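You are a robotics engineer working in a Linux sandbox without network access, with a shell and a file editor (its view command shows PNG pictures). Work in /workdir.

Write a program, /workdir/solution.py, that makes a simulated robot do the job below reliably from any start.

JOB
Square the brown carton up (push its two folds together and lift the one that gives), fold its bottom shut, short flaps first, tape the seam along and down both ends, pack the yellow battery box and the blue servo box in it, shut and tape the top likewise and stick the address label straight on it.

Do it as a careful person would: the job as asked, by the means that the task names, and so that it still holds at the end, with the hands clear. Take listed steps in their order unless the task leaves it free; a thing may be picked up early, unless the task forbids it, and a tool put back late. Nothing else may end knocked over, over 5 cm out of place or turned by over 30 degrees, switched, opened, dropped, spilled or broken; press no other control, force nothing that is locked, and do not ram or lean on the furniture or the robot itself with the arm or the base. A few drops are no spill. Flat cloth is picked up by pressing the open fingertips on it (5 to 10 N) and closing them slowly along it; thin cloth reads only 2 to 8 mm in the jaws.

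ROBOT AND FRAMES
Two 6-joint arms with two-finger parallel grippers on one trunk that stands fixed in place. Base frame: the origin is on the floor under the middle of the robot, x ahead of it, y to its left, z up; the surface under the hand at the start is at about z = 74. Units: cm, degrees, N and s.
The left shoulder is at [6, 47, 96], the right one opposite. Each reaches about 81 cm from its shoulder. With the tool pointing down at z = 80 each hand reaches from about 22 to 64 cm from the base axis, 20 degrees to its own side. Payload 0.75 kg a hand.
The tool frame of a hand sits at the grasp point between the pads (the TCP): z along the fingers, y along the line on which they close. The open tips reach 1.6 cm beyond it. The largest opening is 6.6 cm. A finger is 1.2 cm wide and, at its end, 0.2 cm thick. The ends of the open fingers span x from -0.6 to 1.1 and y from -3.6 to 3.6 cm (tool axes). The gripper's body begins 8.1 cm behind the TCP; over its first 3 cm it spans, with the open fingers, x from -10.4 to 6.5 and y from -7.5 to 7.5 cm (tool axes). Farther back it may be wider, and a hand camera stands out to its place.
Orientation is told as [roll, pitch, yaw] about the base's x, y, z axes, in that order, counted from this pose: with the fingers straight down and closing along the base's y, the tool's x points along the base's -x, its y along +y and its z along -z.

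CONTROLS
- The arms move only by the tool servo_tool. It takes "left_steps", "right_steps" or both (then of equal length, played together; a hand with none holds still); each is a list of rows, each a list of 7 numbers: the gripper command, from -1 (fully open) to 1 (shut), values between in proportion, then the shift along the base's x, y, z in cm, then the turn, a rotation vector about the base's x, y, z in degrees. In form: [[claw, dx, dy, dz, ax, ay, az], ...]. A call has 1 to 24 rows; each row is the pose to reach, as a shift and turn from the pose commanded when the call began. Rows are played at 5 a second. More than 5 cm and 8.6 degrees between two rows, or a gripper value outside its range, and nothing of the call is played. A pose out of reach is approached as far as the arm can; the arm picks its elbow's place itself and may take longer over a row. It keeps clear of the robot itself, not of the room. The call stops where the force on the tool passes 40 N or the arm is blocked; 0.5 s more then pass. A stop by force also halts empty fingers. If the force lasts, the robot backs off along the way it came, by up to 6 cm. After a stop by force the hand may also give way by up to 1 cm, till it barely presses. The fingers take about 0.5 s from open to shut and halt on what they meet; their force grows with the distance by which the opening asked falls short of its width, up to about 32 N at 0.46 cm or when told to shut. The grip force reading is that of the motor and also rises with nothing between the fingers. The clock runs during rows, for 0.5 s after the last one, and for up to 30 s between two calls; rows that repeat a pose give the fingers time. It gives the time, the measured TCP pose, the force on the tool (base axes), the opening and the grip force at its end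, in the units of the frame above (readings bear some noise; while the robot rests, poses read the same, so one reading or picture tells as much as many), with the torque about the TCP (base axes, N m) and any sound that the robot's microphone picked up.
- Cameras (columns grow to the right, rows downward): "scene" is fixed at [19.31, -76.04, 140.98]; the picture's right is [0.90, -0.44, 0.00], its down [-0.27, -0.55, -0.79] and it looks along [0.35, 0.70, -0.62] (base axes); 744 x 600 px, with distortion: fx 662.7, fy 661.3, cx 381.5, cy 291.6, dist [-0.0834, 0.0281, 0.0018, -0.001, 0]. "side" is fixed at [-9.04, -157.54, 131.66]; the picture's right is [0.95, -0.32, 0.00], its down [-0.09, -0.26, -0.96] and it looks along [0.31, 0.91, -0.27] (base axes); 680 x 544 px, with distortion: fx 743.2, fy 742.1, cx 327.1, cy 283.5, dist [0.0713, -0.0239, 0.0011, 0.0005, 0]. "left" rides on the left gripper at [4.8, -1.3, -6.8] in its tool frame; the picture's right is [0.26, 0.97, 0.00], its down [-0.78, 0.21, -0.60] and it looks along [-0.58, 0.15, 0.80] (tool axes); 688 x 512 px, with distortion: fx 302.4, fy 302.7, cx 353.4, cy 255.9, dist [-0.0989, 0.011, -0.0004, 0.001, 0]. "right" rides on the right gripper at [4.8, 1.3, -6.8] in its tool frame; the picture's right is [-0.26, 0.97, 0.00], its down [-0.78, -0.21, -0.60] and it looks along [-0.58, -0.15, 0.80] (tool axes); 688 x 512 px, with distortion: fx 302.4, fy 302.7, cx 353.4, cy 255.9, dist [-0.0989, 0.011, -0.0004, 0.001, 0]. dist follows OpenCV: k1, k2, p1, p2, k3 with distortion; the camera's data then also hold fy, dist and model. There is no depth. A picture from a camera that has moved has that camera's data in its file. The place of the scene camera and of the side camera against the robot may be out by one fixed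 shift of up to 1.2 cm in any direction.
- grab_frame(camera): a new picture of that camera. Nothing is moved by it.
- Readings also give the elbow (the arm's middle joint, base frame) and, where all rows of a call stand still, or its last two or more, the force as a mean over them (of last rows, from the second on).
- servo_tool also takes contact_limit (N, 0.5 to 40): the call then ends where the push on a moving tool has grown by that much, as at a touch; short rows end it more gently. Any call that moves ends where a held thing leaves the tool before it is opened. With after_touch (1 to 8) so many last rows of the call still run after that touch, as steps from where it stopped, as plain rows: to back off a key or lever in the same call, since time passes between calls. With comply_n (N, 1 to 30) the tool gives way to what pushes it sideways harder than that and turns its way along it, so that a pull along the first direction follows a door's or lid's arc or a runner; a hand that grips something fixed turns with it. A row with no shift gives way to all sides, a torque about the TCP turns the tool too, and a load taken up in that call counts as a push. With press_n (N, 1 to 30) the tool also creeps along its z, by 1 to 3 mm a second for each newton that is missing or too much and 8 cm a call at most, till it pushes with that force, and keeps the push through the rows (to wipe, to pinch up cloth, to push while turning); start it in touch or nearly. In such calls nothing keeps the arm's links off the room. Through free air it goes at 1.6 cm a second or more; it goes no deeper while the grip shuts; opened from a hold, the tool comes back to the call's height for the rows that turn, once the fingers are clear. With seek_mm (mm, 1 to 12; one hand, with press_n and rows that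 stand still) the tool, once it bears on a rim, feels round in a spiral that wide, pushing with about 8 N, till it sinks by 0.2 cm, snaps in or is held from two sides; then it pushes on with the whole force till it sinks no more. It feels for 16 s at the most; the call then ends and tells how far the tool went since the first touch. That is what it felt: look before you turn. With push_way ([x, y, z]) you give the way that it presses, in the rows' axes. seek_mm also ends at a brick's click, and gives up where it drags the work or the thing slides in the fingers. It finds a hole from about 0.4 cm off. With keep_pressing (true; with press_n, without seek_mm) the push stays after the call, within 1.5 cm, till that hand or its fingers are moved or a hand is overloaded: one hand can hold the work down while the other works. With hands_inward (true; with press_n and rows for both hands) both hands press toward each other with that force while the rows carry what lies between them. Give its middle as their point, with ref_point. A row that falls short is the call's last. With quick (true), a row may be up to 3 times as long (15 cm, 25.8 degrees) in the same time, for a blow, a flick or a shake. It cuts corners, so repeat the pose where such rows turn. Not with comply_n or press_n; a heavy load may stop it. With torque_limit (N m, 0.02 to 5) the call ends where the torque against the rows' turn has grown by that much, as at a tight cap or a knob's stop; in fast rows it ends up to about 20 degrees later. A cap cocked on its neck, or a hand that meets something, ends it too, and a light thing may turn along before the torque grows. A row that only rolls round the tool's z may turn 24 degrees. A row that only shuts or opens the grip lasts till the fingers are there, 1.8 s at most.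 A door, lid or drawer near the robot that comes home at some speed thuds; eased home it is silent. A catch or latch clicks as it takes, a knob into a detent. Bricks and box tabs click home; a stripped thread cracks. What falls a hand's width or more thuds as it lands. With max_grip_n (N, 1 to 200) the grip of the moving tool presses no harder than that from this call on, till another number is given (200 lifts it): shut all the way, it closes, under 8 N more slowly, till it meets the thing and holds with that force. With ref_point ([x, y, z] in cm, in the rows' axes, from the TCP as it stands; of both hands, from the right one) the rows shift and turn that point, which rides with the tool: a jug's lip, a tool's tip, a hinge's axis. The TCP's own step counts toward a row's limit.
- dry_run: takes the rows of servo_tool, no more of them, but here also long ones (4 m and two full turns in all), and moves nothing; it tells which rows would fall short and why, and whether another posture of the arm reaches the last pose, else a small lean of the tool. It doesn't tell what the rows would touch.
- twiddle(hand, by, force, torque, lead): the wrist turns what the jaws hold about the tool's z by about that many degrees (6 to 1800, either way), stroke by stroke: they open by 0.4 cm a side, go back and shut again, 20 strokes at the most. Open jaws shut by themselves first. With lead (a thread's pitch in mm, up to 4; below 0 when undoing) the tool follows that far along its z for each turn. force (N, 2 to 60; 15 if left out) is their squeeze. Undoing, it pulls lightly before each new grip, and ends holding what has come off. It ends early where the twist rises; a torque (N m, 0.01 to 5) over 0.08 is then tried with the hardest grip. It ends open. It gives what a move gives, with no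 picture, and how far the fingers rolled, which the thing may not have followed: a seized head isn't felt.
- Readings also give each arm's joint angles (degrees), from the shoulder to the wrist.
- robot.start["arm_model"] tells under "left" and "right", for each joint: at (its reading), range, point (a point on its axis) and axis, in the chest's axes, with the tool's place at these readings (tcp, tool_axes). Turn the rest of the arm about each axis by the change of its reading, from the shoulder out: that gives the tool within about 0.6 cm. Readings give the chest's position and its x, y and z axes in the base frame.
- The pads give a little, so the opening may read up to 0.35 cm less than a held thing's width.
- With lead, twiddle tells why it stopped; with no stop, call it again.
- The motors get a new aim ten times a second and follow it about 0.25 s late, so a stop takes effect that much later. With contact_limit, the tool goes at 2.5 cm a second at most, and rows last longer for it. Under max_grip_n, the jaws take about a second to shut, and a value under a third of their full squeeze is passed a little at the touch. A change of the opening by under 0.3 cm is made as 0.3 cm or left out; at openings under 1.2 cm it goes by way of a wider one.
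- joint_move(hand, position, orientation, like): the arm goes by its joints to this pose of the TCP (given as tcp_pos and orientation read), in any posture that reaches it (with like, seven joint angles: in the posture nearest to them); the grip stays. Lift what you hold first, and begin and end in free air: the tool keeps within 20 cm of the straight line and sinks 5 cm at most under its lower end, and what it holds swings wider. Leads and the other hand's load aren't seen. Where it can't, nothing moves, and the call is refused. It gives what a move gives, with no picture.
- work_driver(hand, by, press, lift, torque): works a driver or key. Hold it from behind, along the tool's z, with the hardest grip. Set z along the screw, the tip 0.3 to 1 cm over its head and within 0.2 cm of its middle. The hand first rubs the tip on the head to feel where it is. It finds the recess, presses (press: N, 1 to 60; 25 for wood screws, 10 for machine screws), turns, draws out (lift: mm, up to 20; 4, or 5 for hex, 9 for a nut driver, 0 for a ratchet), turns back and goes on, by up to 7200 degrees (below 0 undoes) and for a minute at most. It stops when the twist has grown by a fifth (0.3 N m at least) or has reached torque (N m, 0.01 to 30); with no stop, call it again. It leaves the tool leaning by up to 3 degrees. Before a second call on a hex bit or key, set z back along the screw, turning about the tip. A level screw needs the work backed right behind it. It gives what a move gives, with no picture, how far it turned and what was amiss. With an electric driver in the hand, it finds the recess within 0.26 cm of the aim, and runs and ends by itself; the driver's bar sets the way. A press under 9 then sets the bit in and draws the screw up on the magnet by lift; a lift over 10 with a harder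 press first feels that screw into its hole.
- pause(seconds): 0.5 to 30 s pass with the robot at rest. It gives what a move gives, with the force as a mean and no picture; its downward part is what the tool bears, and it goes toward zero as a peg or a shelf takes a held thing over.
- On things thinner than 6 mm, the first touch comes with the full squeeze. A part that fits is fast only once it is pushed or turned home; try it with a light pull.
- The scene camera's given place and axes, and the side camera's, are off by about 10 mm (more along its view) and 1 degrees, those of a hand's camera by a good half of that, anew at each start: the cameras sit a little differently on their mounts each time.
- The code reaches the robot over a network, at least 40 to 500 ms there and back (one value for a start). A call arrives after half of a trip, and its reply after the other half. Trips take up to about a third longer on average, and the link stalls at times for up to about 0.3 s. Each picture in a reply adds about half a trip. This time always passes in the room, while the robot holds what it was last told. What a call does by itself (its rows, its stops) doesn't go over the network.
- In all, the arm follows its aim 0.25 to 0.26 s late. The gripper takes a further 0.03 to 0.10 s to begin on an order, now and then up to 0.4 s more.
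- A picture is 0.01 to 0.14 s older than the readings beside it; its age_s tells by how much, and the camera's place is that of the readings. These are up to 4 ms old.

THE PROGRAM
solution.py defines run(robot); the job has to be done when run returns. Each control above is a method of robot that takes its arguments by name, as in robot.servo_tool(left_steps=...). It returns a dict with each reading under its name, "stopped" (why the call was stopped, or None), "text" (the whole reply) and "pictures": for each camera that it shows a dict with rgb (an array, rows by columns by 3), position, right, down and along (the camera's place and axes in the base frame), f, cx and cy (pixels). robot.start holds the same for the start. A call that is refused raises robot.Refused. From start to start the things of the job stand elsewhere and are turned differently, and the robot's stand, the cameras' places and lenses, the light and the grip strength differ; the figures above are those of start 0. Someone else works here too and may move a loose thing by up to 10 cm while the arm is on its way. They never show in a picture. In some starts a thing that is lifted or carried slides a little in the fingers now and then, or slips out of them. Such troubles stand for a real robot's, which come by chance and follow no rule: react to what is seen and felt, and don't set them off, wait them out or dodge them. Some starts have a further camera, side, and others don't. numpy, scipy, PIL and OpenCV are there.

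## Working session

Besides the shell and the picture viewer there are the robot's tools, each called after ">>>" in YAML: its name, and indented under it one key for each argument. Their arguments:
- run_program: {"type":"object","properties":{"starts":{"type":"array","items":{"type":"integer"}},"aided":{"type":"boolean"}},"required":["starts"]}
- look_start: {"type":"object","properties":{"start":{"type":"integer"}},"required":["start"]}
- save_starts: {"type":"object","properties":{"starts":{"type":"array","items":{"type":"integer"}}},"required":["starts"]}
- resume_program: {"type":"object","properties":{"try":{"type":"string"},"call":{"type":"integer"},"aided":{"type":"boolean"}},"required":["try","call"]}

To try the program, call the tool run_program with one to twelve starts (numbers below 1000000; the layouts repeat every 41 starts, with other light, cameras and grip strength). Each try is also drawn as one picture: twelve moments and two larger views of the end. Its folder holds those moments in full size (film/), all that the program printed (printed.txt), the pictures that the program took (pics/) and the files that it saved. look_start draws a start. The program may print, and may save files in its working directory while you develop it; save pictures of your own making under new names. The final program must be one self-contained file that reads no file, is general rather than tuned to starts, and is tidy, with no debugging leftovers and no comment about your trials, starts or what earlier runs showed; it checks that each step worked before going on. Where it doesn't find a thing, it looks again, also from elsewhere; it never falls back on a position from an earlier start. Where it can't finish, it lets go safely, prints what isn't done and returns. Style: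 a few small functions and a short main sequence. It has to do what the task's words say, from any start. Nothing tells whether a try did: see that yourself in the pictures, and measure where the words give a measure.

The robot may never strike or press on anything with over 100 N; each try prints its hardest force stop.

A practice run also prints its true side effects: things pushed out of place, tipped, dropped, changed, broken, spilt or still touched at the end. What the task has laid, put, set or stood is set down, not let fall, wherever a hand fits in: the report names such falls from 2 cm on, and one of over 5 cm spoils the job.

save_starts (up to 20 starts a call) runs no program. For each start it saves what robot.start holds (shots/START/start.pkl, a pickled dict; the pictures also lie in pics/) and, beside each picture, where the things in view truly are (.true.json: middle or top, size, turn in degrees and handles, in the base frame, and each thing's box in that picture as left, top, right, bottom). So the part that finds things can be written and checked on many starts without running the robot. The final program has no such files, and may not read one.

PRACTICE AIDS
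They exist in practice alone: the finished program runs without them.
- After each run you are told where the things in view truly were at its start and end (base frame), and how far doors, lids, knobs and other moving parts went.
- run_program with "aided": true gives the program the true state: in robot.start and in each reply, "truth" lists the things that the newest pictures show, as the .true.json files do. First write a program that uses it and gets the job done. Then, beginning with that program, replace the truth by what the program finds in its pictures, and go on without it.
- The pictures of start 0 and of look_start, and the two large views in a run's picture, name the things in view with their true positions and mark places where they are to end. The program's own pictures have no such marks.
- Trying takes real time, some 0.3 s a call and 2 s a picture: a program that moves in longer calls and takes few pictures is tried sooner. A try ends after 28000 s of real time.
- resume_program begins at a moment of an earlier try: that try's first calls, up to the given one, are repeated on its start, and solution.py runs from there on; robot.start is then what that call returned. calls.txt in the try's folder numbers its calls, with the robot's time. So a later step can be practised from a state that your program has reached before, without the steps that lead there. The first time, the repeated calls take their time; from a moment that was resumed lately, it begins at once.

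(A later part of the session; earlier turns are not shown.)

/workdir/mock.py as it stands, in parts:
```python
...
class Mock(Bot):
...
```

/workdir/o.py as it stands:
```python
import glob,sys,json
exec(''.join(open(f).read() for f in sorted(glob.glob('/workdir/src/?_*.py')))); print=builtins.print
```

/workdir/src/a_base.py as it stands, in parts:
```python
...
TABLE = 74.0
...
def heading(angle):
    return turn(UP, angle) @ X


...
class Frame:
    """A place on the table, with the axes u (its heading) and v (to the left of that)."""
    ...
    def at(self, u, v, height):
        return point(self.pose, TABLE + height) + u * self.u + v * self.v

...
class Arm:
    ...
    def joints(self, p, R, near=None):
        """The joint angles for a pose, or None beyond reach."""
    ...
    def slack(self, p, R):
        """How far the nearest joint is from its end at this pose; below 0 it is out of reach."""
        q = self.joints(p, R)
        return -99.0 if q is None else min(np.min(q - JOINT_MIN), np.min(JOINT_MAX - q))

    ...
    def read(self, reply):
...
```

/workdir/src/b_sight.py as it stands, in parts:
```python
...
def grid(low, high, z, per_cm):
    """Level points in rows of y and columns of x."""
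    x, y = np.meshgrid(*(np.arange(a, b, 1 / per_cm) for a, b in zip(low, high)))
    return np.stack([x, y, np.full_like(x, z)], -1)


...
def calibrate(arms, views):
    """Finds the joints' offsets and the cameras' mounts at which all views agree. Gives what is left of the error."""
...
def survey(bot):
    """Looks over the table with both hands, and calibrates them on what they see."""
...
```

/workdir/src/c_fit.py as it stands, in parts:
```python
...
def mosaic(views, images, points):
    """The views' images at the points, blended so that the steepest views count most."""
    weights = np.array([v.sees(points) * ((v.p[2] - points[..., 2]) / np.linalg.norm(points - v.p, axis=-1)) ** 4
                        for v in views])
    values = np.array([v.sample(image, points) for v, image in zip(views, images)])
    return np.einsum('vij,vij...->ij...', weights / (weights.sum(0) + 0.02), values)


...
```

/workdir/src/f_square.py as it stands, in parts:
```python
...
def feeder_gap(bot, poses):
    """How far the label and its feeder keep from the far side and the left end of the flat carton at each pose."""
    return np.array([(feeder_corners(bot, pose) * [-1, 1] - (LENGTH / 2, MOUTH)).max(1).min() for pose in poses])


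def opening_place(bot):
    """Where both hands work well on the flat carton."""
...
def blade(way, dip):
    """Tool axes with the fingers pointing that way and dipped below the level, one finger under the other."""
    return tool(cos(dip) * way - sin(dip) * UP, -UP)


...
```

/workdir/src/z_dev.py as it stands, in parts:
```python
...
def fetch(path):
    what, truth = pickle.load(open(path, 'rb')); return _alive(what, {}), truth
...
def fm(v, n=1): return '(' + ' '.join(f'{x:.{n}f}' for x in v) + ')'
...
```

>>> run_program:
  starts: [139,146]
  aided: true

```text
start 139: the program ran to its end; ended at 721 s after 326 calls; force stops 0; side effects: parcel right bottom is still touched; picture: runs/117_start139/film.png
truly, at the start (base frame, cm): brown carton middle [49.7, -18.3, 74.2], turned -101.0 degrees; yellow battery box middle [35.3, -0.9, 75.7], turned -176.0 degrees; brown carton inside top [45.8, -17.5, 81.3], turned -101.0 degrees; blue servo box middle [35.6, 8.6, 75.4], turned -177.0 degrees; address label middle [48.7, 1.2, 81.5], turned -98.0 degrees; label feeder middle [51.2, 0.9, 77.7], turned -98.0 degrees; brown carton back bottom flap middle [39.1, -30.5, 75.1], turned to 0.0 degrees (shut 90.0, open 0.0); brown carton front bottom flap middle [41.7, -16.7, 74.2], turned to 0.0 degrees (shut 90.0, open 0.0); brown carton left bottom flap middle [42.7, -13.9, 74.8], turned to 0.0 degrees (shut 90.0, open 0.0); brown carton right bottom flap middle [39.0, -33.5, 74.4], turned to -0.0 degrees (shut 90.0, open 0.0); brown carton back wall middle [47.1, -32.0, 75.1], turned to 178.0 degrees (shut 90.0, open 0.0); brown carton left wall middle [50.3, -15.3, 74.8], turned to 2.0 degrees (shut 90.0, open 0.0); brown carton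 right wall middle [46.6, -35.0, 74.4], turned to 2.0 degrees (shut 90.0, open 0.0); brown carton back top flap middle [55.1, -33.5, 75.1], turned to 0.0 degrees (shut 90.0, open 0.0); brown carton left top flap middle [57.9, -16.7, 74.8], turned to 0.0 degrees (shut 90.0, open 0.0); brown carton front top flap middle [57.7, -19.8, 74.2], turned to 0.0 degrees (shut 90.0, open 0.0)
truly, at the end (base frame, cm): brown carton middle [49.4, -33.8, 111.1], turned -96.0 degrees; yellow battery box middle [47.2, -48.7, 75.7], turned -161.0 degrees; brown carton inside top [45.5, -38.0, 116.9], turned -96.0 degrees; blue servo box middle [34.4, -51.4, 75.4], turned 92.0 degrees; address label middle [48.7, 1.2, 81.5], turned -98.0 degrees; brown carton back bottom flap middle [40.6, -46.2, 105.4], turned to -28.3 degrees (shut 90.0, open 0.0); brown carton right bottom flap middle [40.3, -46.9, 101.3], turned to -1.7 degrees (shut 90.0, open 0.0); brown carton back wall middle [48.3, -45.7, 103.6], turned to 175.2 degrees (shut 90.0, open 0.0); brown carton right wall middle [48.0, -47.4, 101.0], turned to 4.8 degrees (shut 90.0, open 0.0); brown carton front bottom flap middle [41.3, -33.3, 111.5], turned to -0.5 degrees (shut 90.0, open 0.0); brown carton left bottom flap middle [42.0, -31.6, 114.1], turned to 0.0 degrees (shut 90.0, open 0.0); brown carton right top flap middle [55.7, -47.9, 100.6], turned to 0.6 degrees (shut 90.0, open 0.0); brown carton back top flap middle [56.4, -46.2, 103.2], turned to -0.2 degrees (shut 90.0, open 0.0); brown carton left wall middle [49.7, -32.0, 113.7], turned to 4.8 degrees (shut 90.0, open 0.0); brown carton front top flap middle [57.5, -34.3, 110.6], turned to 0.1 degrees (shut 90.0, open 0.0); brown carton left top flap middle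 [57.4, -32.5, 113.3], turned to 0.0 degrees (shut 90.0, open 0.0)
truly, parts that move: brown carton back bottom flap turns from 90 (shut) to 0 (open) degrees: 0 at the start, -57.2 to 0 on the way, -28.3 at the end; brown carton front bottom flap turns from 90 (shut) to 0 (open) degrees: 0 at the start, -0.5 to 0.3 on the way, -0.5 at the end; brown carton left bottom flap turns from 90 (shut) to 0 (open) degrees: 0 at the start, 0 to 0 on the way, 0 at the end; brown carton right bottom flap turns from 90 (shut) to 0 (open) degrees: -0 at the start, -1.7 to 1.6 on the way, -1.7 at the end; brown carton back wall turns from 90 (shut) to 0 (open) degrees: 178 at the start, 145 to 178 on the way, 175.2 at the end; brown carton left wall turns from 90 (shut) to 0 (open) degrees: 2 at the start, 2 to 35 on the way, 4.8 at the end; brown carton right wall turns from 90 (shut) to 0 (open) degrees: 2 at the start, 2 to 34.9 on the way, 4.8 at the end; brown carton back top flap turns from 90 (shut) to 0 (open) degrees: 0 at the start, -0.2 to 0 on the way, -0.2 at the end

start 146: the program ran to its end; ended at 2252 s after 1156 calls; force stops 0; side effects: none; picture: runs/117_start146/film.png
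truly, at the start (base frame, cm): brown carton middle [47.0, -20.6, 74.2], turned -91.0 degrees; yellow battery box middle [45.7, -2.1, 75.7], turned -120.0 degrees; brown carton inside top [43.1, -20.5, 81.3], turned -91.0 degrees; blue servo box middle [34.8, -3.0, 75.4], turned 21.0 degrees; address label middle [54.8, 1.8, 81.5], turned -90.0 degrees; brown carton left bottom flap middle [39.4, -17.4, 74.8], turned to 0.0 degrees (shut 90.0, open 0.0); brown carton front bottom flap middle [38.9, -20.4, 74.2], turned to 0.0 degrees (shut 90.0, open 0.0); brown carton back bottom flap middle [38.6, -34.4, 75.1], turned to 0.0 degrees (shut 90.0, open 0.0); brown carton left wall middle [47.1, -17.6, 74.8], turned to 2.0 degrees (shut 90.0, open 0.0); brown carton right bottom flap middle [38.9, -37.4, 74.4], turned to -0.0 degrees (shut 90.0, open 0.0); brown carton back wall middle [46.7, -34.6, 75.1], turned to 178.0 degrees (shut 90.0, open 0.0); label feeder middle [57.4, 1.8, 77.7], turned -90.0 degrees; brown carton right wall middle [46.6, -37.6, 74.4], turned to 2.0 degrees (shut 90.0, open 0.0); brown carton left top flap middle [54.9, -17.8, 74.8], turned to 0.0 degrees (shut 90.0, open 0.0); brown carton front top flap middle [55.2, -20.8, 74.2], turned to 0.0 degrees (shut 90.0, open 0.0); brown carton back top flap middle [54.8, -34.8, 75.1], turned to 0.0 degrees (shut 90.0, open 0.0)
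truly, at the end (base frame, cm): brown carton middle [34.4, -19.0, 78.7], turned 161.0 degrees; address label middle [36.1, -11.8, 83.5], turned -110.0 degrees; red tape gun middle [46.3, -52.7, 76.9], turned -2.0 degrees
truly, parts that move: brown carton left bottom flap turns from 90 (shut) to 0 (open) degrees: 0 at the start, 0 to 169.6 on the way, 93.1 at the end; brown carton front bottom flap turns from 90 (shut) to 0 (open) degrees: 0 at the start, -1.1 to 90.9 on the way, 90 at the end; brown carton back bottom flap turns from 90 (shut) to 0 (open) degrees: 0 at the start, -50.8 to 90.6 on the way, 90 at the end; brown carton left wall turns from 90 (shut) to 0 (open) degrees: 2 at the start, 2 to 135 on the way, 87.2 at the end; brown carton right bottom flap turns from 90 (shut) to 0 (open) degrees: -0 at the start, -0.5 to 172 on the way, 94.5 at the end; brown carton back wall turns from 90 (shut) to 0 (open) degrees: 178 at the start, 45 to 178 on the way, 92.8 at the end; brown carton right wall turns from 90 (shut) to 0 (open) degrees: 2 at the start, 2 to 135 on the way, 87.2 at the end; brown carton left top flap turns from 90 (shut) to 0 (open) degrees: 0 at the start, 0 to 167.8 on the way, 97 at the end
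```

```bash
cd /workdir && python3 s.py 117 && cut -c1-210 runs/117_start139/log.txt | awk '/== 3 /,0' | grep -v "fits\|hop\|flap [0-9]" | head -40
```

```text
### 117_start139 GAVE UP
  s3 a move was cut short (out of reach) <- prise_open reach check [197]
  s3 a move was cut short (out of reach) <- make_way rise check [212]
  s3 it found no way there; nothing moved <- f call _answer [322]
   drags 2 prises 1 pushes 0 creases 0 snaps 0   confirm 0.74  tape
### 117_start146 END
  s11 the tape does not run along the seam and down both ends <- shut_and_tape [910]
   drags 1 prises 1 pushes 1 creases 4 snaps 4 standing 0.84 seat 0.80 confirm 0.65 hang 0.94 tape 4.5/4.5 4.7/1.0 4.7/8.0 stuck [-0.56  0.28] -0.6 1.62
== 3 squaring the carton up (t=364)
[141] seen R(6.9 -9.5 18.3) lag(0.1 0.1 0.2) F(4 -3 -1) lw=2 lsr=7 C(50.4 -17.6 74.2) -100 t0
[145] pressed R(11.8 0.4 1.2) lag(0.2 -0.4 -1.0) F(6 -11 20) lw=2 lsr=7 C(50.4 -17.6 74.2) -100 t0
[148] dragged R(10.8 -5.1 1.3) lag(-0.0 -1.1 -1.1) F(9 -2 15) lw=2 lsr=7 C(50.4 -17.6 74.2) -100 t0
CKPT s2 call 150 time 405.8
[158] seen R(7.3 -9.6 19.0) lag(0.0 0.0 -0.3) F(1 6 0) lw=2 lsr=7 C(50.4 -17.6 74.2) -100 t0
   confirm [ 0.25 -0.7   0.42] 0.74
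   landed right 0.07 aim -0.38 F -4.3 22.2
[186] at edge L(-0.7 -2.1 1.0) lag(-1.3 0.1 -2.8) F(-5 0 14) R(12.7 -9.8 1.8) lag(0.1 0.2 0.2) F(1 -6 -7) lw=2 lsr=7 C(50.4 -17.6 74.2) -100 t0
[196] flap off L(-0.5 -1.8 1.0) lag(-1.5 -0.2 -2.8) F(-5 1 14) R(12.7 -12.5 4.2) lag(0.1 -0.1 -0.3) F(-0 3 4) bbf=-24 lw=2 lsr=7 C(50.4 -17.6 74.2) -100 t0
    ![197]  right hand out of reach, approached as far as the arm can: row 5 (row 5: the arm would meet the robot's body; short by 0.8 cm and 0.0 degrees)
a move was cut short (out of reach)
FAILED at ['1220 square_up', '1154 prise_open', '337 reach', '306 check']
[197]  L(-0.5 -1.8 0.9) lag(-1.5 -0.2 -2.8) F(-4 1 15) R(14.5 -12.8 2.8) lag(0.0 0.0 0.0) F(-2 0 9) bbf=-24 lw=2 lsr=7 C(50.4 -17.6 74.2) -100 t0
    ![206]  right hand out of reach, approached as far as the arm can: row 4 (row 4: the arm would meet the robot's body; short by 0.9 cm and 0.0 degrees)
    ![207]  right hand out of reach, approached as far as the arm can: row 1 (row 1: the arm would meet the robot's body; short by 2.8 cm and 1.0 degrees)
    ![212]  right hand out of reach, approached as far as the arm can: row 1 (row 1: the arm would meet the robot's body; short by 2.8 cm and 1.0 degrees)
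a move was cut short (out of reach)
FAILED at ['1214 square_up', '1060 see_lying', '856 make_way', '564 rise', '306 check']
[212]  R(14.5 -15.3 6.3) lag(0.0 0.0 0.0) F(1 2 -7) bbf=-23 lw=2 lsr=7 C(37.1 -14.4 74.2) -59 t0
    ![218]  right hand out of reach, approached as far as the arm can: row 1 (row 1: the arm would meet the robot's body; short by 1.0 cm and 0.0 degrees)
    ![219]  right hand out of reach, approached as far as the arm can: row 1 (row 1: the arm would meet the robot's body; short by 2.0 cm and 1.0 degrees)
[230] seen R(7.4 -9.6 18.5) lag(-0.1 0.1 -0.1) F(0 6 1) bbf=-23 lw=2 lsr=7 C(37.1 -14.4 74.2) -59 t0
[234] pressed R(12.0 0.2 1.3) lag(0.0 -0.2 -1.1) F(2 -7 24) bbf=-23 lw=2 lsr=7 C(37.2 -14.3 74.2) -58 t0
[237] dragged R(14.3 -1.5 1.2) lag(-0.8 -0.5 -1.0) F(6 -1 14) bbf=-23 lw=2 lsr=7 C(36.9 -17.2 74.2) -58 t0
CKPT s2 call 239 time 569.0
[247] seen R(7.3 -9.6 18.9) lag(0.1 0.1 -0.3) F(1 6 1) bbf=-23 lw=2 lsr=7 C(36.6 -16.8 74.2) -58 t0
   confirm [ 0.75 -0.84  0.51] 0.75
   landed right 0.07 aim -0.16 F 2.3 23.4
[276] at edge L(-0.3 -2.1 0.9) lag(-1.7 0.1 -3.6) F(-7 1 18) R(13.2 -9.0 2.1) lag(-0.1 -0.2 -0.0) F(-0 -7 -2) bbf=-23 lw=2 lsr=7 C(37.1 -18.2 74.2) -58 t0
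[286] flap off L(-0.2 -1.9 0.9) lag(-1.8 -0.1 -3.6) F(-3 2 16) R(13.3 -11.8 4.4) lag(-0.0 -0.4 -0.4) F(-1 4 2) bbf=-28 lw=2 lsr=7 C(37.4 -18.1 74.2) -56 t0
[293] pinned L(-0.1 -1.9 0.9) lag(-1.9 -0.1 -3.6) F(-1 0 16) R(15.8 -8.5 0.5) lag(0.3 -0.2 -0.6) F(-1 -9 20) bbf=-28 lw=2 lsr=7 C(37.4 -18.1 74.2) -56 t0
   landed left -0.14 aim -0.82 F 3.7 9.0
[305] ready L(-8.0 -4.3 2.6) lag(-0.0 0.1 -0.0) F(-8 -1 4) R(15.8 -8.3 0.3) lag(0.4 -0.3 -0.4) F(-2 -5 15) bbf=-28 lw=2 lsr=7 C(37.4 -18.0 74.5) -55 t2
[307] under L(-5.9 -4.1 2.4) lag(0.4 -0.2 0.9) F(-18 1 4) R(15.9 -8.3 0.3) lag(0.2 -0.3 -0.4) F(-0 -3 12) bbf=-28 lw=2 lsr=7 C(37.7 -18.2 74.6) -56 t2
[309] lifted L(-2.2 -4.0 13.0) lag(0.1 -0.2 0.1) F(-21 2 4) R(16.2 -8.3 0.3) lag(-0.0 -0.4 -0.4) F(2 -4 11) bbf=-28 lw=35 lsr=7 rbf=2 C(38.7 -19.9 80.0) -55 t35
[311] lowered L(-9.5 -4.1 3.5) lag(-0.1 -0.2 -0.0) F(9 1 -6) R(16.2 -8.3 0.3) lag(-0.0 -0.4 -0.4) F(2 -6 14) bbf=-28 lw=8 lsr=7 C(38.0 -18.4 75.5) -56 t8
[313] out L(-9.7 -4.0 3.4) lag(0.1 -0.2 0.1) F(4 0 -5) R(16.0 -14.3 2.9) lag(0.2 0.1 0.1) F(1 5 -8) bbf=-28 lw=8 lsr=7 rbf=1 C(32.9 -21.4 76.9) -58 t10
CKPT s2 call 316 time 700.8
it found no way there; nothing moved
```

View /workdir/runs/117_start139/film.png

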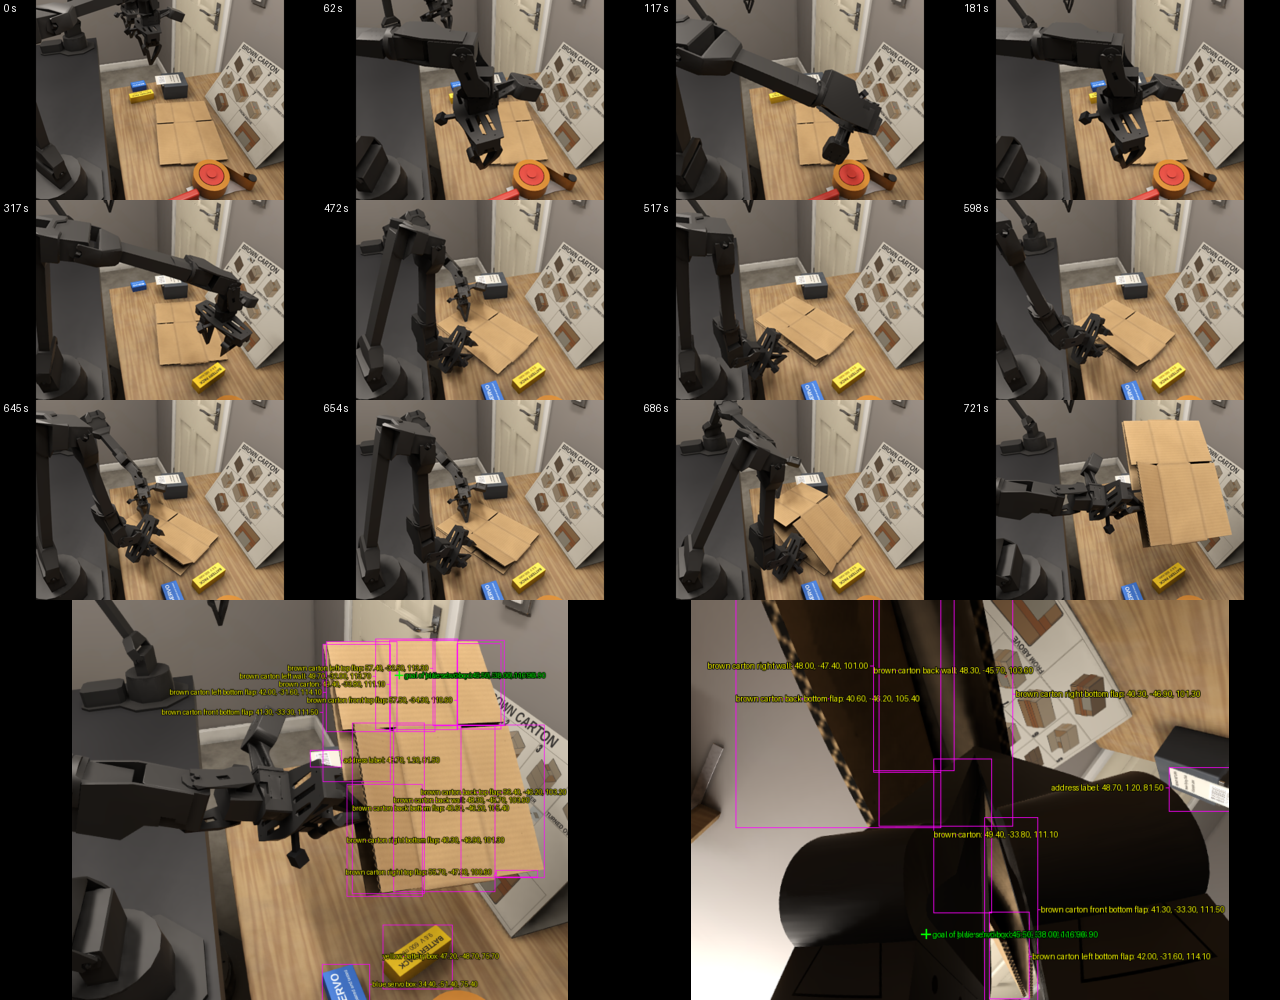

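```bash
cd /workdir && for d in runs/115_start* runs/117_start*; do grep -h "\] pinned\|\] lifted\|\] out L.*bbf" $d/log.txt | sed -e 's/^\[[0-9]*\] //' -e 's/L([^R]*R(/R(/' -e 's/ bbf=[-0-9]*//' -e 's/ lsr=7//' -e 's/ C(.*) [-0-9]* t/ t/' | tr '\n' '|' | cut -c1-200; echo; done; python3 - <<'EOF'
import cv2
im = cv2.imread(sorted(__import__('glob').glob('/workdir/runs/117_start139/*fail_right.png'))[-1]); im2 = cv2.imread(sorted(__import__('glob').glob('/workdir/runs/117_start139/*fail_scene.png'))[-1])
import numpy as np
cv2.imwrite('/workdir/v/a.png', np.hstack([im[:500], im2[100:600, 150:]]))
EOF
```

```text
pinned R(16.2 -8.2 0.7) lag(-0.2 -0.3 -0.7) F(1 -11 19) lw=2 t0|lifted R(16.3 -7.8 0.6) lag(-0.3 -0.6 -0.6) F(2 -1 9) lw=34 rbf=1 t34|out R(16.2 -14.0 2.9) lag(-0.0 0.1 0.1) F(-0 5 -8) lw=8 t0|

pinned R(15.9 -8.3 0.6) lag(0.0 -0.6 -0.7) F(1 -9 17) lw=2 t0|lifted R(16.1 -8.2 0.4) lag(-0.2 -0.8 -0.6) F(2 -2 10) lw=35 rbf=1 t35|out R(16.0 -14.4 2.9) lag(-0.0 -0.0 0.1) F(-1 3 -7) lw=8 t9|

pinned R(16.1 -8.0 0.6) lag(-0.0 -0.4 -0.6) F(-1 -11 16) btf=-2 lw=2 t0|lifted R(16.3 -7.6 0.4) lag(-0.2 -0.7 -0.5) F(3 -3 7) btf=-1 lw=33 rbf=2 t33|out R(16.3 -13.9 2.7) lag(-0.1 0.0 0.3) F(-1 4 -7) 

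pinned R(16.1 -8.6 0.6) lag(0.0 -0.3 -0.6) F(1 -12 18) lw=2 t0|lifted R(16.4 -8.2 0.4) lag(-0.3 -0.6 -0.4) F(2 -2 9) lw=35 rbf=1 t35|out R(16.2 -14.4 2.7) lag(0.1 0.1 0.3) F(1 4 -9) lw=8 t0|


pinned R(15.7 -9.0 0.5) lag(0.0 -0.4 -0.7) F(-0 -9 17) lw=2 t0|lifted R(16.1 -8.7 0.4) lag(-0.4 -0.7 -0.5) F(2 -1 9) lw=35 rbf=2 t35|out R(15.5 -15.0 2.8) lag(0.1 0.1 0.2) F(1 3 -8) lw=9 t0|

pinned R(15.9 -8.8 0.6) lag(0.0 -0.2 -0.6) F(1 -9 17) lw=2 t0|lifted R(16.2 -8.6 0.4) lag(-0.2 -0.4 -0.4) F(2 -2 8) lw=35 rbf=1 t35|out R(16.0 -14.6 2.9) lag(0.0 0.1 0.1) F(0 4 -7) lw=8 t0|

pinned R(15.9 -8.7 0.5) lag(-0.1 -0.4 -0.6) F(-0 -10 18) lw=2 t0|lifted R(16.2 -8.5 0.4) lag(-0.3 -0.6 -0.5) F(3 -1 9) lw=35 rbf=2 t35|out R(15.8 -14.6 2.8) lag(-0.0 0.0 0.2) F(-0 3 -9) lw=8 t0|

pinned R(15.9 -8.9 0.4) lag(0.0 -0.4 -0.7) F(-1 -9 17) lw=2 t0|lifted R(16.1 -8.7 0.2) lag(-0.1 -0.7 -0.5) F(2 -1 7) lw=34 rbf=1 t34|out R(16.0 -14.8 2.9) lag(0.0 -0.0 0.1) F(-2 3 -9) lw=8 t0|

pinned R(15.6 -8.4 0.5) lag(0.2 -0.5 -1.0) F(-1 -8 18) lw=2 t0|lifted R(15.9 -8.2 0.4) lag(-0.2 -0.7 -0.8) F(2 -3 10) lw=35 rbf=2 t35|out R(15.7 -14.6 3.0) lag(0.0 0.1 -0.0) F(1 3 -6) lw=8 t0|

pinned R(15.8 -8.5 0.5) lag(0.3 -0.2 -0.6) F(-1 -9 20) lw=2 t0|lifted R(16.2 -8.3 0.3) lag(-0.0 -0.4 -0.4) F(2 -4 11) lw=35 rbf=2 t35|out R(16.0 -14.3 2.9) lag(0.2 0.1 0.1) F(1 5 -8) lw=8 rbf=1 t10|

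pinned R(16.3 -8.7 0.6) lag(-0.1 -0.3 -0.7) F(1 -11 19) lw=2 t0|lifted R(16.5 -8.5 0.4) lag(-0.3 -0.6 -0.6) F(3 -2 7) lw=34 rbf=1 t34|out R(16.3 -14.6 2.8) lag(0.0 0.0 0.2) F(-0 4 -9) lw=8 t0|
```

View /workdir/v/a.png

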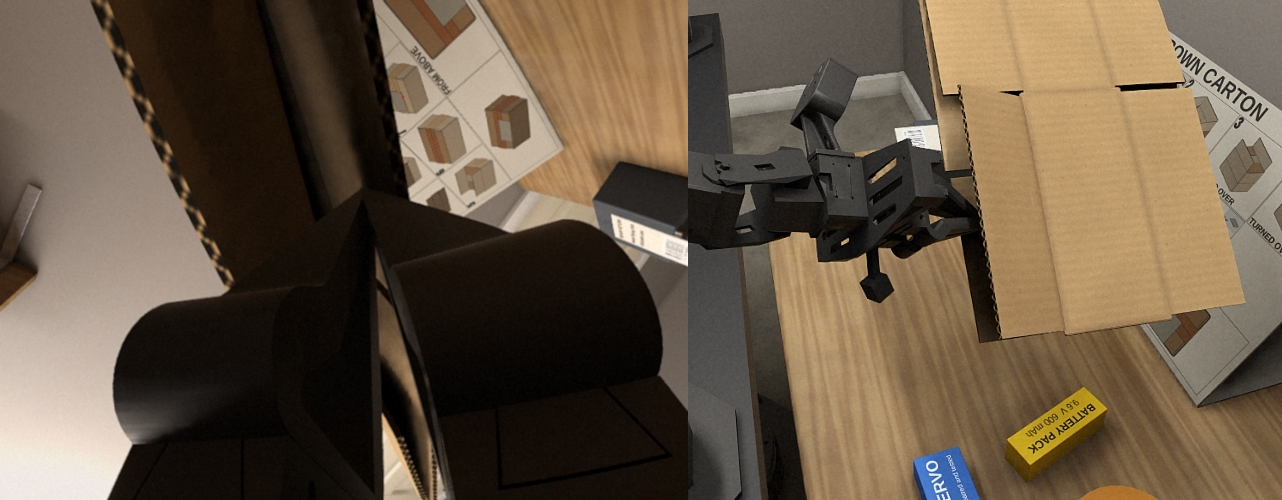

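```bash
cd /workdir && cat lay.py | head -12; cat > /tmp/t.py <<'EOF'
exec(open('/workdir/mock.py').read())
print = _print
for name, lab in (('16', (49, 1.9, -97.2)), ('5', (55.5, -1, -88)), ('23', (55.2, 2.8, -89)), ('norm', (60, 15, -90))):
    b = Mock(lab); P = opening_place(b); print(name, P)
    for pose in (P, P + (0, 0.5, 5), P + (0, 1, 10), P + (1.5, -1.5, 0), P + (-1, 2, 12)):
        c = Frame(pose); out = []
        for dip in (46, 54):
            R = blade(c.v, dip); p = c.at(15, -13, 1.4); w = p - 21.6 * R[:, 2] - b.R.shoulder
            q = b.R.joints(p, R, np.array([30, 0, 160, 0, -40, -90])); q2 = b.R.joints(c.at(12, -7, 8), R, q)
            out.append(f'dip{dip} r{np.hypot(*w[:2]):.1f} q{fm(q[2:5], 0)} q5hi {q2[4]:.0f}')
        left = blade(heading(-89), 47)
        print('  ', fm(pose), f'gap {feeder_gap(b, [pose])[0]:.1f} Lslack', fm([b.L.slack(c.at(u, -2, 1.3), left) for u in (2, 0, -2)], 0), 'Lfeel', fm(c.at(-11.8, -3, 0)[:2]), *out)
EOF
python3 /tmp/t.py
```

```text
import json,numpy as np
def things(s):
    d={}
    for c in ('scene','side','left','right'):
        try:
            for t in json.load(open(f'/workdir/shots/{s}/pics/000_{c}.true.json'))['things']: d[t['name']]=t
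        except FileNotFoundError: pass
    return d
if __name__=='__main__':
  for s in range(41):
    d=things(s)
    if 'brown carton' not in d: print(s,'no carton'); continue
16 [ 35.75 -17.   -57.3 ]
   (35.8 -17.0 -57.3) gap 3.0 Lslack (-4 4 9) Lfeel (26.9 -8.7) dip46 r14.5 q(162 -21 -50) q5hi -23 dip54 r16.6 q(159 -22 -33) q5hi -8
   (35.8 -16.5 -52.3) gap 3.5 Lslack (-2 5 10) Lfeel (26.2 -9.0) dip46 r16.8 q(158 -32 -45) q5hi -23 dip54 r18.8 q(155 -35 -30) q5hi -10
   (35.8 -16.0 -47.3) gap 3.7 Lslack (-1 5 10) Lfeel (25.5 -9.4) dip46 r19.4 q(153 -42 -42) q5hi -23 dip54 r21.2 q(150 -47 -28) q5hi -13
   (37.2 -18.5 -57.3) gap 2.5 Lslack (-99 -4 4) Lfeel (28.4 -10.2) dip46 r15.8 q(159 -28 -47) q5hi -23 dip54 r17.8 q(156 -30 -31) q5hi -9
   (34.8 -15.0 -45.3) gap 4.0 Lslack (4 9 13) Lfeel (24.3 -8.7) dip46 r19.5 q(152 -42 -42) q5hi -23 dip54 r21.3 q(150 -48 -28) q5hi -13
5 [ 37.12 -11.5  -58.95]
   (37.1 -11.5 -59.0) gap 2.8 Lslack (9 13 17) Lfeel (28.5 -2.9) dip46 r17.0 q(157 -2 -45) q5hi -19 dip54 r19.3 q(154 -2 -28) q5hi -5
   (37.1 -11.0 -54.0) gap 2.3 Lslack (10 14 17) Lfeel (27.8 -3.2) dip46 r18.8 q(154 -13 -42) q5hi -18 dip54 r21.1 q(150 -16 -26) q5hi -4
   (37.1 -10.5 -49.0) gap 1.7 Lslack (10 14 18) Lfeel (27.1 -3.6) dip46 r21.0 q(149 -25 -39) q5hi -18 dip54 r23.1 q(146 -30 -24) q5hi -6
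   (38.6 -13.0 -59.0) gap 2.3 Lslack (4 9 13) Lfeel (30.0 -4.4) dip46 r17.7 q(156 -9 -44) q5hi -19 dip54 r20.0 q(152 -10 -27) q5hi -4
   (36.1 -9.5 -47.0) gap 1.6 Lslack (13 17 20) Lfeel (25.9 -2.9) dip46 r21.2 q(149 -26 -38) q5hi -17 dip54 r23.4 q(145 -31 -23) q5hi -6
23 [ 37.62  -9.5  -59.55]
   (37.6 -9.5 -59.5) gap 3.0 Lslack (12 16 19) Lfeel (29.1 -0.8) dip46 r18.3 q(155 4 -43) q5hi -19 dip54 r20.6 q(151 5 -26) q5hi -6
   (37.6 -9.0 -54.5) gap 2.8 Lslack (13 16 20) Lfeel (28.3 -1.1) dip46 r19.9 q(152 -7 -40) q5hi -17 dip54 r22.2 q(148 -9 -24) q5hi -2
   (37.6 -8.5 -49.5) gap 2.3 Lslack (13 17 20) Lfeel (27.7 -1.5) dip46 r21.9 q(148 -19 -37) q5hi -16 dip54 r24.2 q(144 -24 -22) q5hi -4
   (39.1 -11.0 -59.5) gap 2.5 Lslack (8 12 16) Lfeel (30.6 -2.3) dip46 r18.8 q(154 -2 -42) q5hi -18 dip54 r21.1 q(150 -3 -25) q5hi -4
   (36.6 -7.5 -47.5) gap 2.3 Lslack (16 19 22) Lfeel (26.4 -0.8) dip46 r22.2 q(147 -20 -36) q5hi -15 dip54 r24.4 q(143 -25 -21) q5hi -4
norm [ 38.  -8. -60.]
   (38.0 -8.0 -60.0) gap 12.2 Lslack (14 18 21) Lfeel (29.5 0.7) dip46 r19.4 q(153 9 -41) q5hi -18 dip54 r21.7 q(149 10 -25) q5hi -7
   (38.0 -7.5 -55.0) gap 12.5 Lslack (15 18 21) Lfeel (28.8 0.4) dip46 r20.9 q(150 -3 -38) q5hi -16 dip54 r23.2 q(146 -4 -22) q5hi -3
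   (38.0 -7.0 -50.0) gap 12.6 Lslack (15 18 21) Lfeel (28.1 0.1) dip46 r22.8 q(146 -15 -35) q5hi -14 dip54 r25.0 q(142 -20 -20) q5hi -2
   (39.5 -9.5 -60.0) gap 11.6 Lslack (10 14 17) Lfeel (31.0 -0.8) dip46 r19.8 q(152 2 -40) q5hi -17 dip54 r22.1 q(148 3 -24) q5hi -5
   (37.0 -6.0 -48.0) gap 12.8 Lslack (17 20 23) Lfeel (26.9 0.8) dip46 r23.1 q(145 -16 -35) q5hi -14 dip54 r25.3 q(141 -21 -20) q5hi -3
```

```bash
cd /workdir && cat > /tmp/t.py <<'EOF'
exec(open('/workdir/o.py').read())
ims = []
for r in ('116_start139', '116_start212', '116_start216'):
    views, T = fetch(glob.glob(f'/workdir/runs/{r}/*survey.pk')[0])
    calibrate(sorted({id(v.arm): v.arm for v in views}.values(), key=lambda a: a.side), views)
    pts = grid((14, -70), (76, 30), TABLE, 5); im = mosaic(views, [v.rgb for v in views], pts).astype(np.uint8)[::-1, :, ::-1].copy()
    for x in range(15, 76, 5): cv2.line(im, ((x - 14) * 5, 0), ((x - 14) * 5, 500 if x in (20, 25) else 10), (0, 0, 255), 1)
    ims.append(im)
cv2.imwrite('/workdir/v/a.png', np.hstack(ims))
EOF
cd /tmp && python3 /tmp/t.py > /dev/null; cut -c1-175 /workdir/runs/117_start146/log.txt | awk '/aim\(14.5|aim\(8.4 -?0.0 -4.5|aim\(7.6 -?0.0 -4.5/{p=1} /aim\(9.4/{p=0} /aim\(-11.5 0.9/{p=1} /aim\(-14.0 0.9 -[23]/{p=0} p{print} /  tape /{print substr($0, index($0,"[np"))} /seat/{print}' | sed -e 's/^\[[0-9]*\] *//' -e 's/hand([^)]*) //' -e 's/ q(.*//' -e 's/np.float64//g' -e 's/.*heard: /      /'
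```

```text
   seat [45.73 -6.68  0.07 -0.    0.32] 0.93
aim(8.4 0.0 -4.5) true(11.8 -0.3 -4.0) rot(2 0 6) F(11 9 -2) w 2.26
aim(8.1 0.0 -3.5) true(11.6 -0.4 -3.2) rot(2 0 6) F(5 0 -11) w 2.26
aim(8.1 0.0 -1.5) true(11.6 -0.3 -1.4) rot(3 0 6) F(5 0 -9) w 2.26
aim(8.4 0.0 0.3) true(11.0 0.2 0.8) rot(3 1 6) F(-2 -3 -8) w 2.26
aim(14.5 0.0 0.0) true(14.6 0.4 0.0) rot(5 0 1) F(-8 -8 -9) w 2.17
aim(7.6 0.0 -4.5) true(11.9 0.4 -4.4) rot(6 1 7) F(12 9 -2) w 2.29
aim(7.3 -0.0 -3.5) true(11.6 -0.2 -3.7) rot(5 0 7) F(8 0 -10) w 2.29
      rip
aim(7.3 -0.0 -1.5) true(11.7 -0.2 -1.7) rot(5 -0 8) F(6 -0 -11) w 2.33
aim(7.6 0.0 0.3) true(11.4 -0.1 0.2) rot(3 -0 8) F(1 -1 -8) w 2.29
aim(-11.5 0.9 -1.3) true(-11.6 0.9 -2.1) rot(7 -2 -2) F(-8 7 -7) w 2.17
      rip
aim(-9.7 0.9 -1.3) true(-11.4 0.5 -3.4) rot(10 -4 -6) F(-9 7 -6) w 2.26
aim(-9.7 0.9 -1.8) true(-11.5 0.6 -3.9) rot(10 -4 -6) F(-4 1 -1) w 2.26
aim(-9.5 0.9 -3.6) true(-11.5 0.5 -5.7) rot(12 -5 -6) F(-5 -0 -1) w 2.29
[np
   seat [44.89 -7.56  0.07 -0.02  0.5 ] 0.8
aim(8.4 0.0 -4.5) true(11.8 -0.5 -4.1) rot(-2 -1 6) F(9 9 -5) w 2.2
      rip
aim(8.1 -0.0 -3.5) true(11.7 -0.7 -3.2) rot(-0 -1 6) F(4 1 -10) w 2.2
aim(8.1 -0.0 -1.5) true(11.8 -0.5 -1.2) rot(-1 -1 6) F(4 1 -11) w 2.2
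      rip
aim(8.4 0.0 0.3) true(11.1 -0.5 0.5) rot(-3 -1 6) F(1 0 -10) w 2.2
aim(-11.5 0.9 -1.3) true(-12.0 1.2 -2.6) rot(5 -0 -5) F(-7 6 -8) w 2.2
aim(-9.7 0.9 -1.3) true(-11.8 -1.5 -3.4) rot(18 -11 -6) F(-9 6 -8) w 2.23
aim(-9.1 0.9 -1.3) true(-11.8 -1.4 -3.7) rot(18 -11 -7) F(-10 7 -8) w 2.29
aim(-8.5 0.9 -1.8) true(-11.9 -1.6 -4.7) rot(19 -13 -10) F(-5 -0 -1) w 2.39
aim(-8.3 0.9 -2.8) true(-11.9 -1.8 -5.8) rot(18 -13 -10) F(-5 -0 -1) w 2.42
[(4.7), (1
   seat [46.26 -4.17  0.1  -0.07  0.28] 1.02
aim(8.4 0.0 -4.5) true(11.8 -0.2 -4.2) rot(-0 -0 6) F(11 9 -5) w 2.26
      rip
aim(8.1 -0.0 -3.5) true(11.7 -0.3 -3.3) rot(-0 0 7) F(4 2 -10) w 2.26
      rip
aim(8.1 -0.0 -1.5) true(11.8 -0.3 -1.3) rot(-0 0 7) F(5 1 -11) w 2.26
aim(8.4 0.0 0.3) true(10.9 -0.0 0.4) rot(-1 -0 6) F(-0 2 -9) w 2.26
aim(-11.5 0.9 -1.3) true(-11.5 1.2 -1.7) rot(5 -0 -1) F(-7 6 -8) w 2.17
aim(-9.7 0.9 -1.3) true(-11.6 1.2 -3.2) rot(8 -1 -6) F(-9 5 -8) w 2.26
      rip
aim(-9.1 0.9 -1.3) true(-11.6 0.8 -3.8) rot(11 -4 -7) F(-9 6 -8) w 2.36
aim(-9.1 0.9 -1.8) true(-11.7 0.6 -4.0) rot(11 -4 -8) F(-5 2 0) w 2.36
aim(-8.9 0.9 -2.8) true(-11.7 0.3 -5.1) rot(13 -5 -8) F(-6 0 -1) w 2.39
      snap, rip
[(4.7), (8
```

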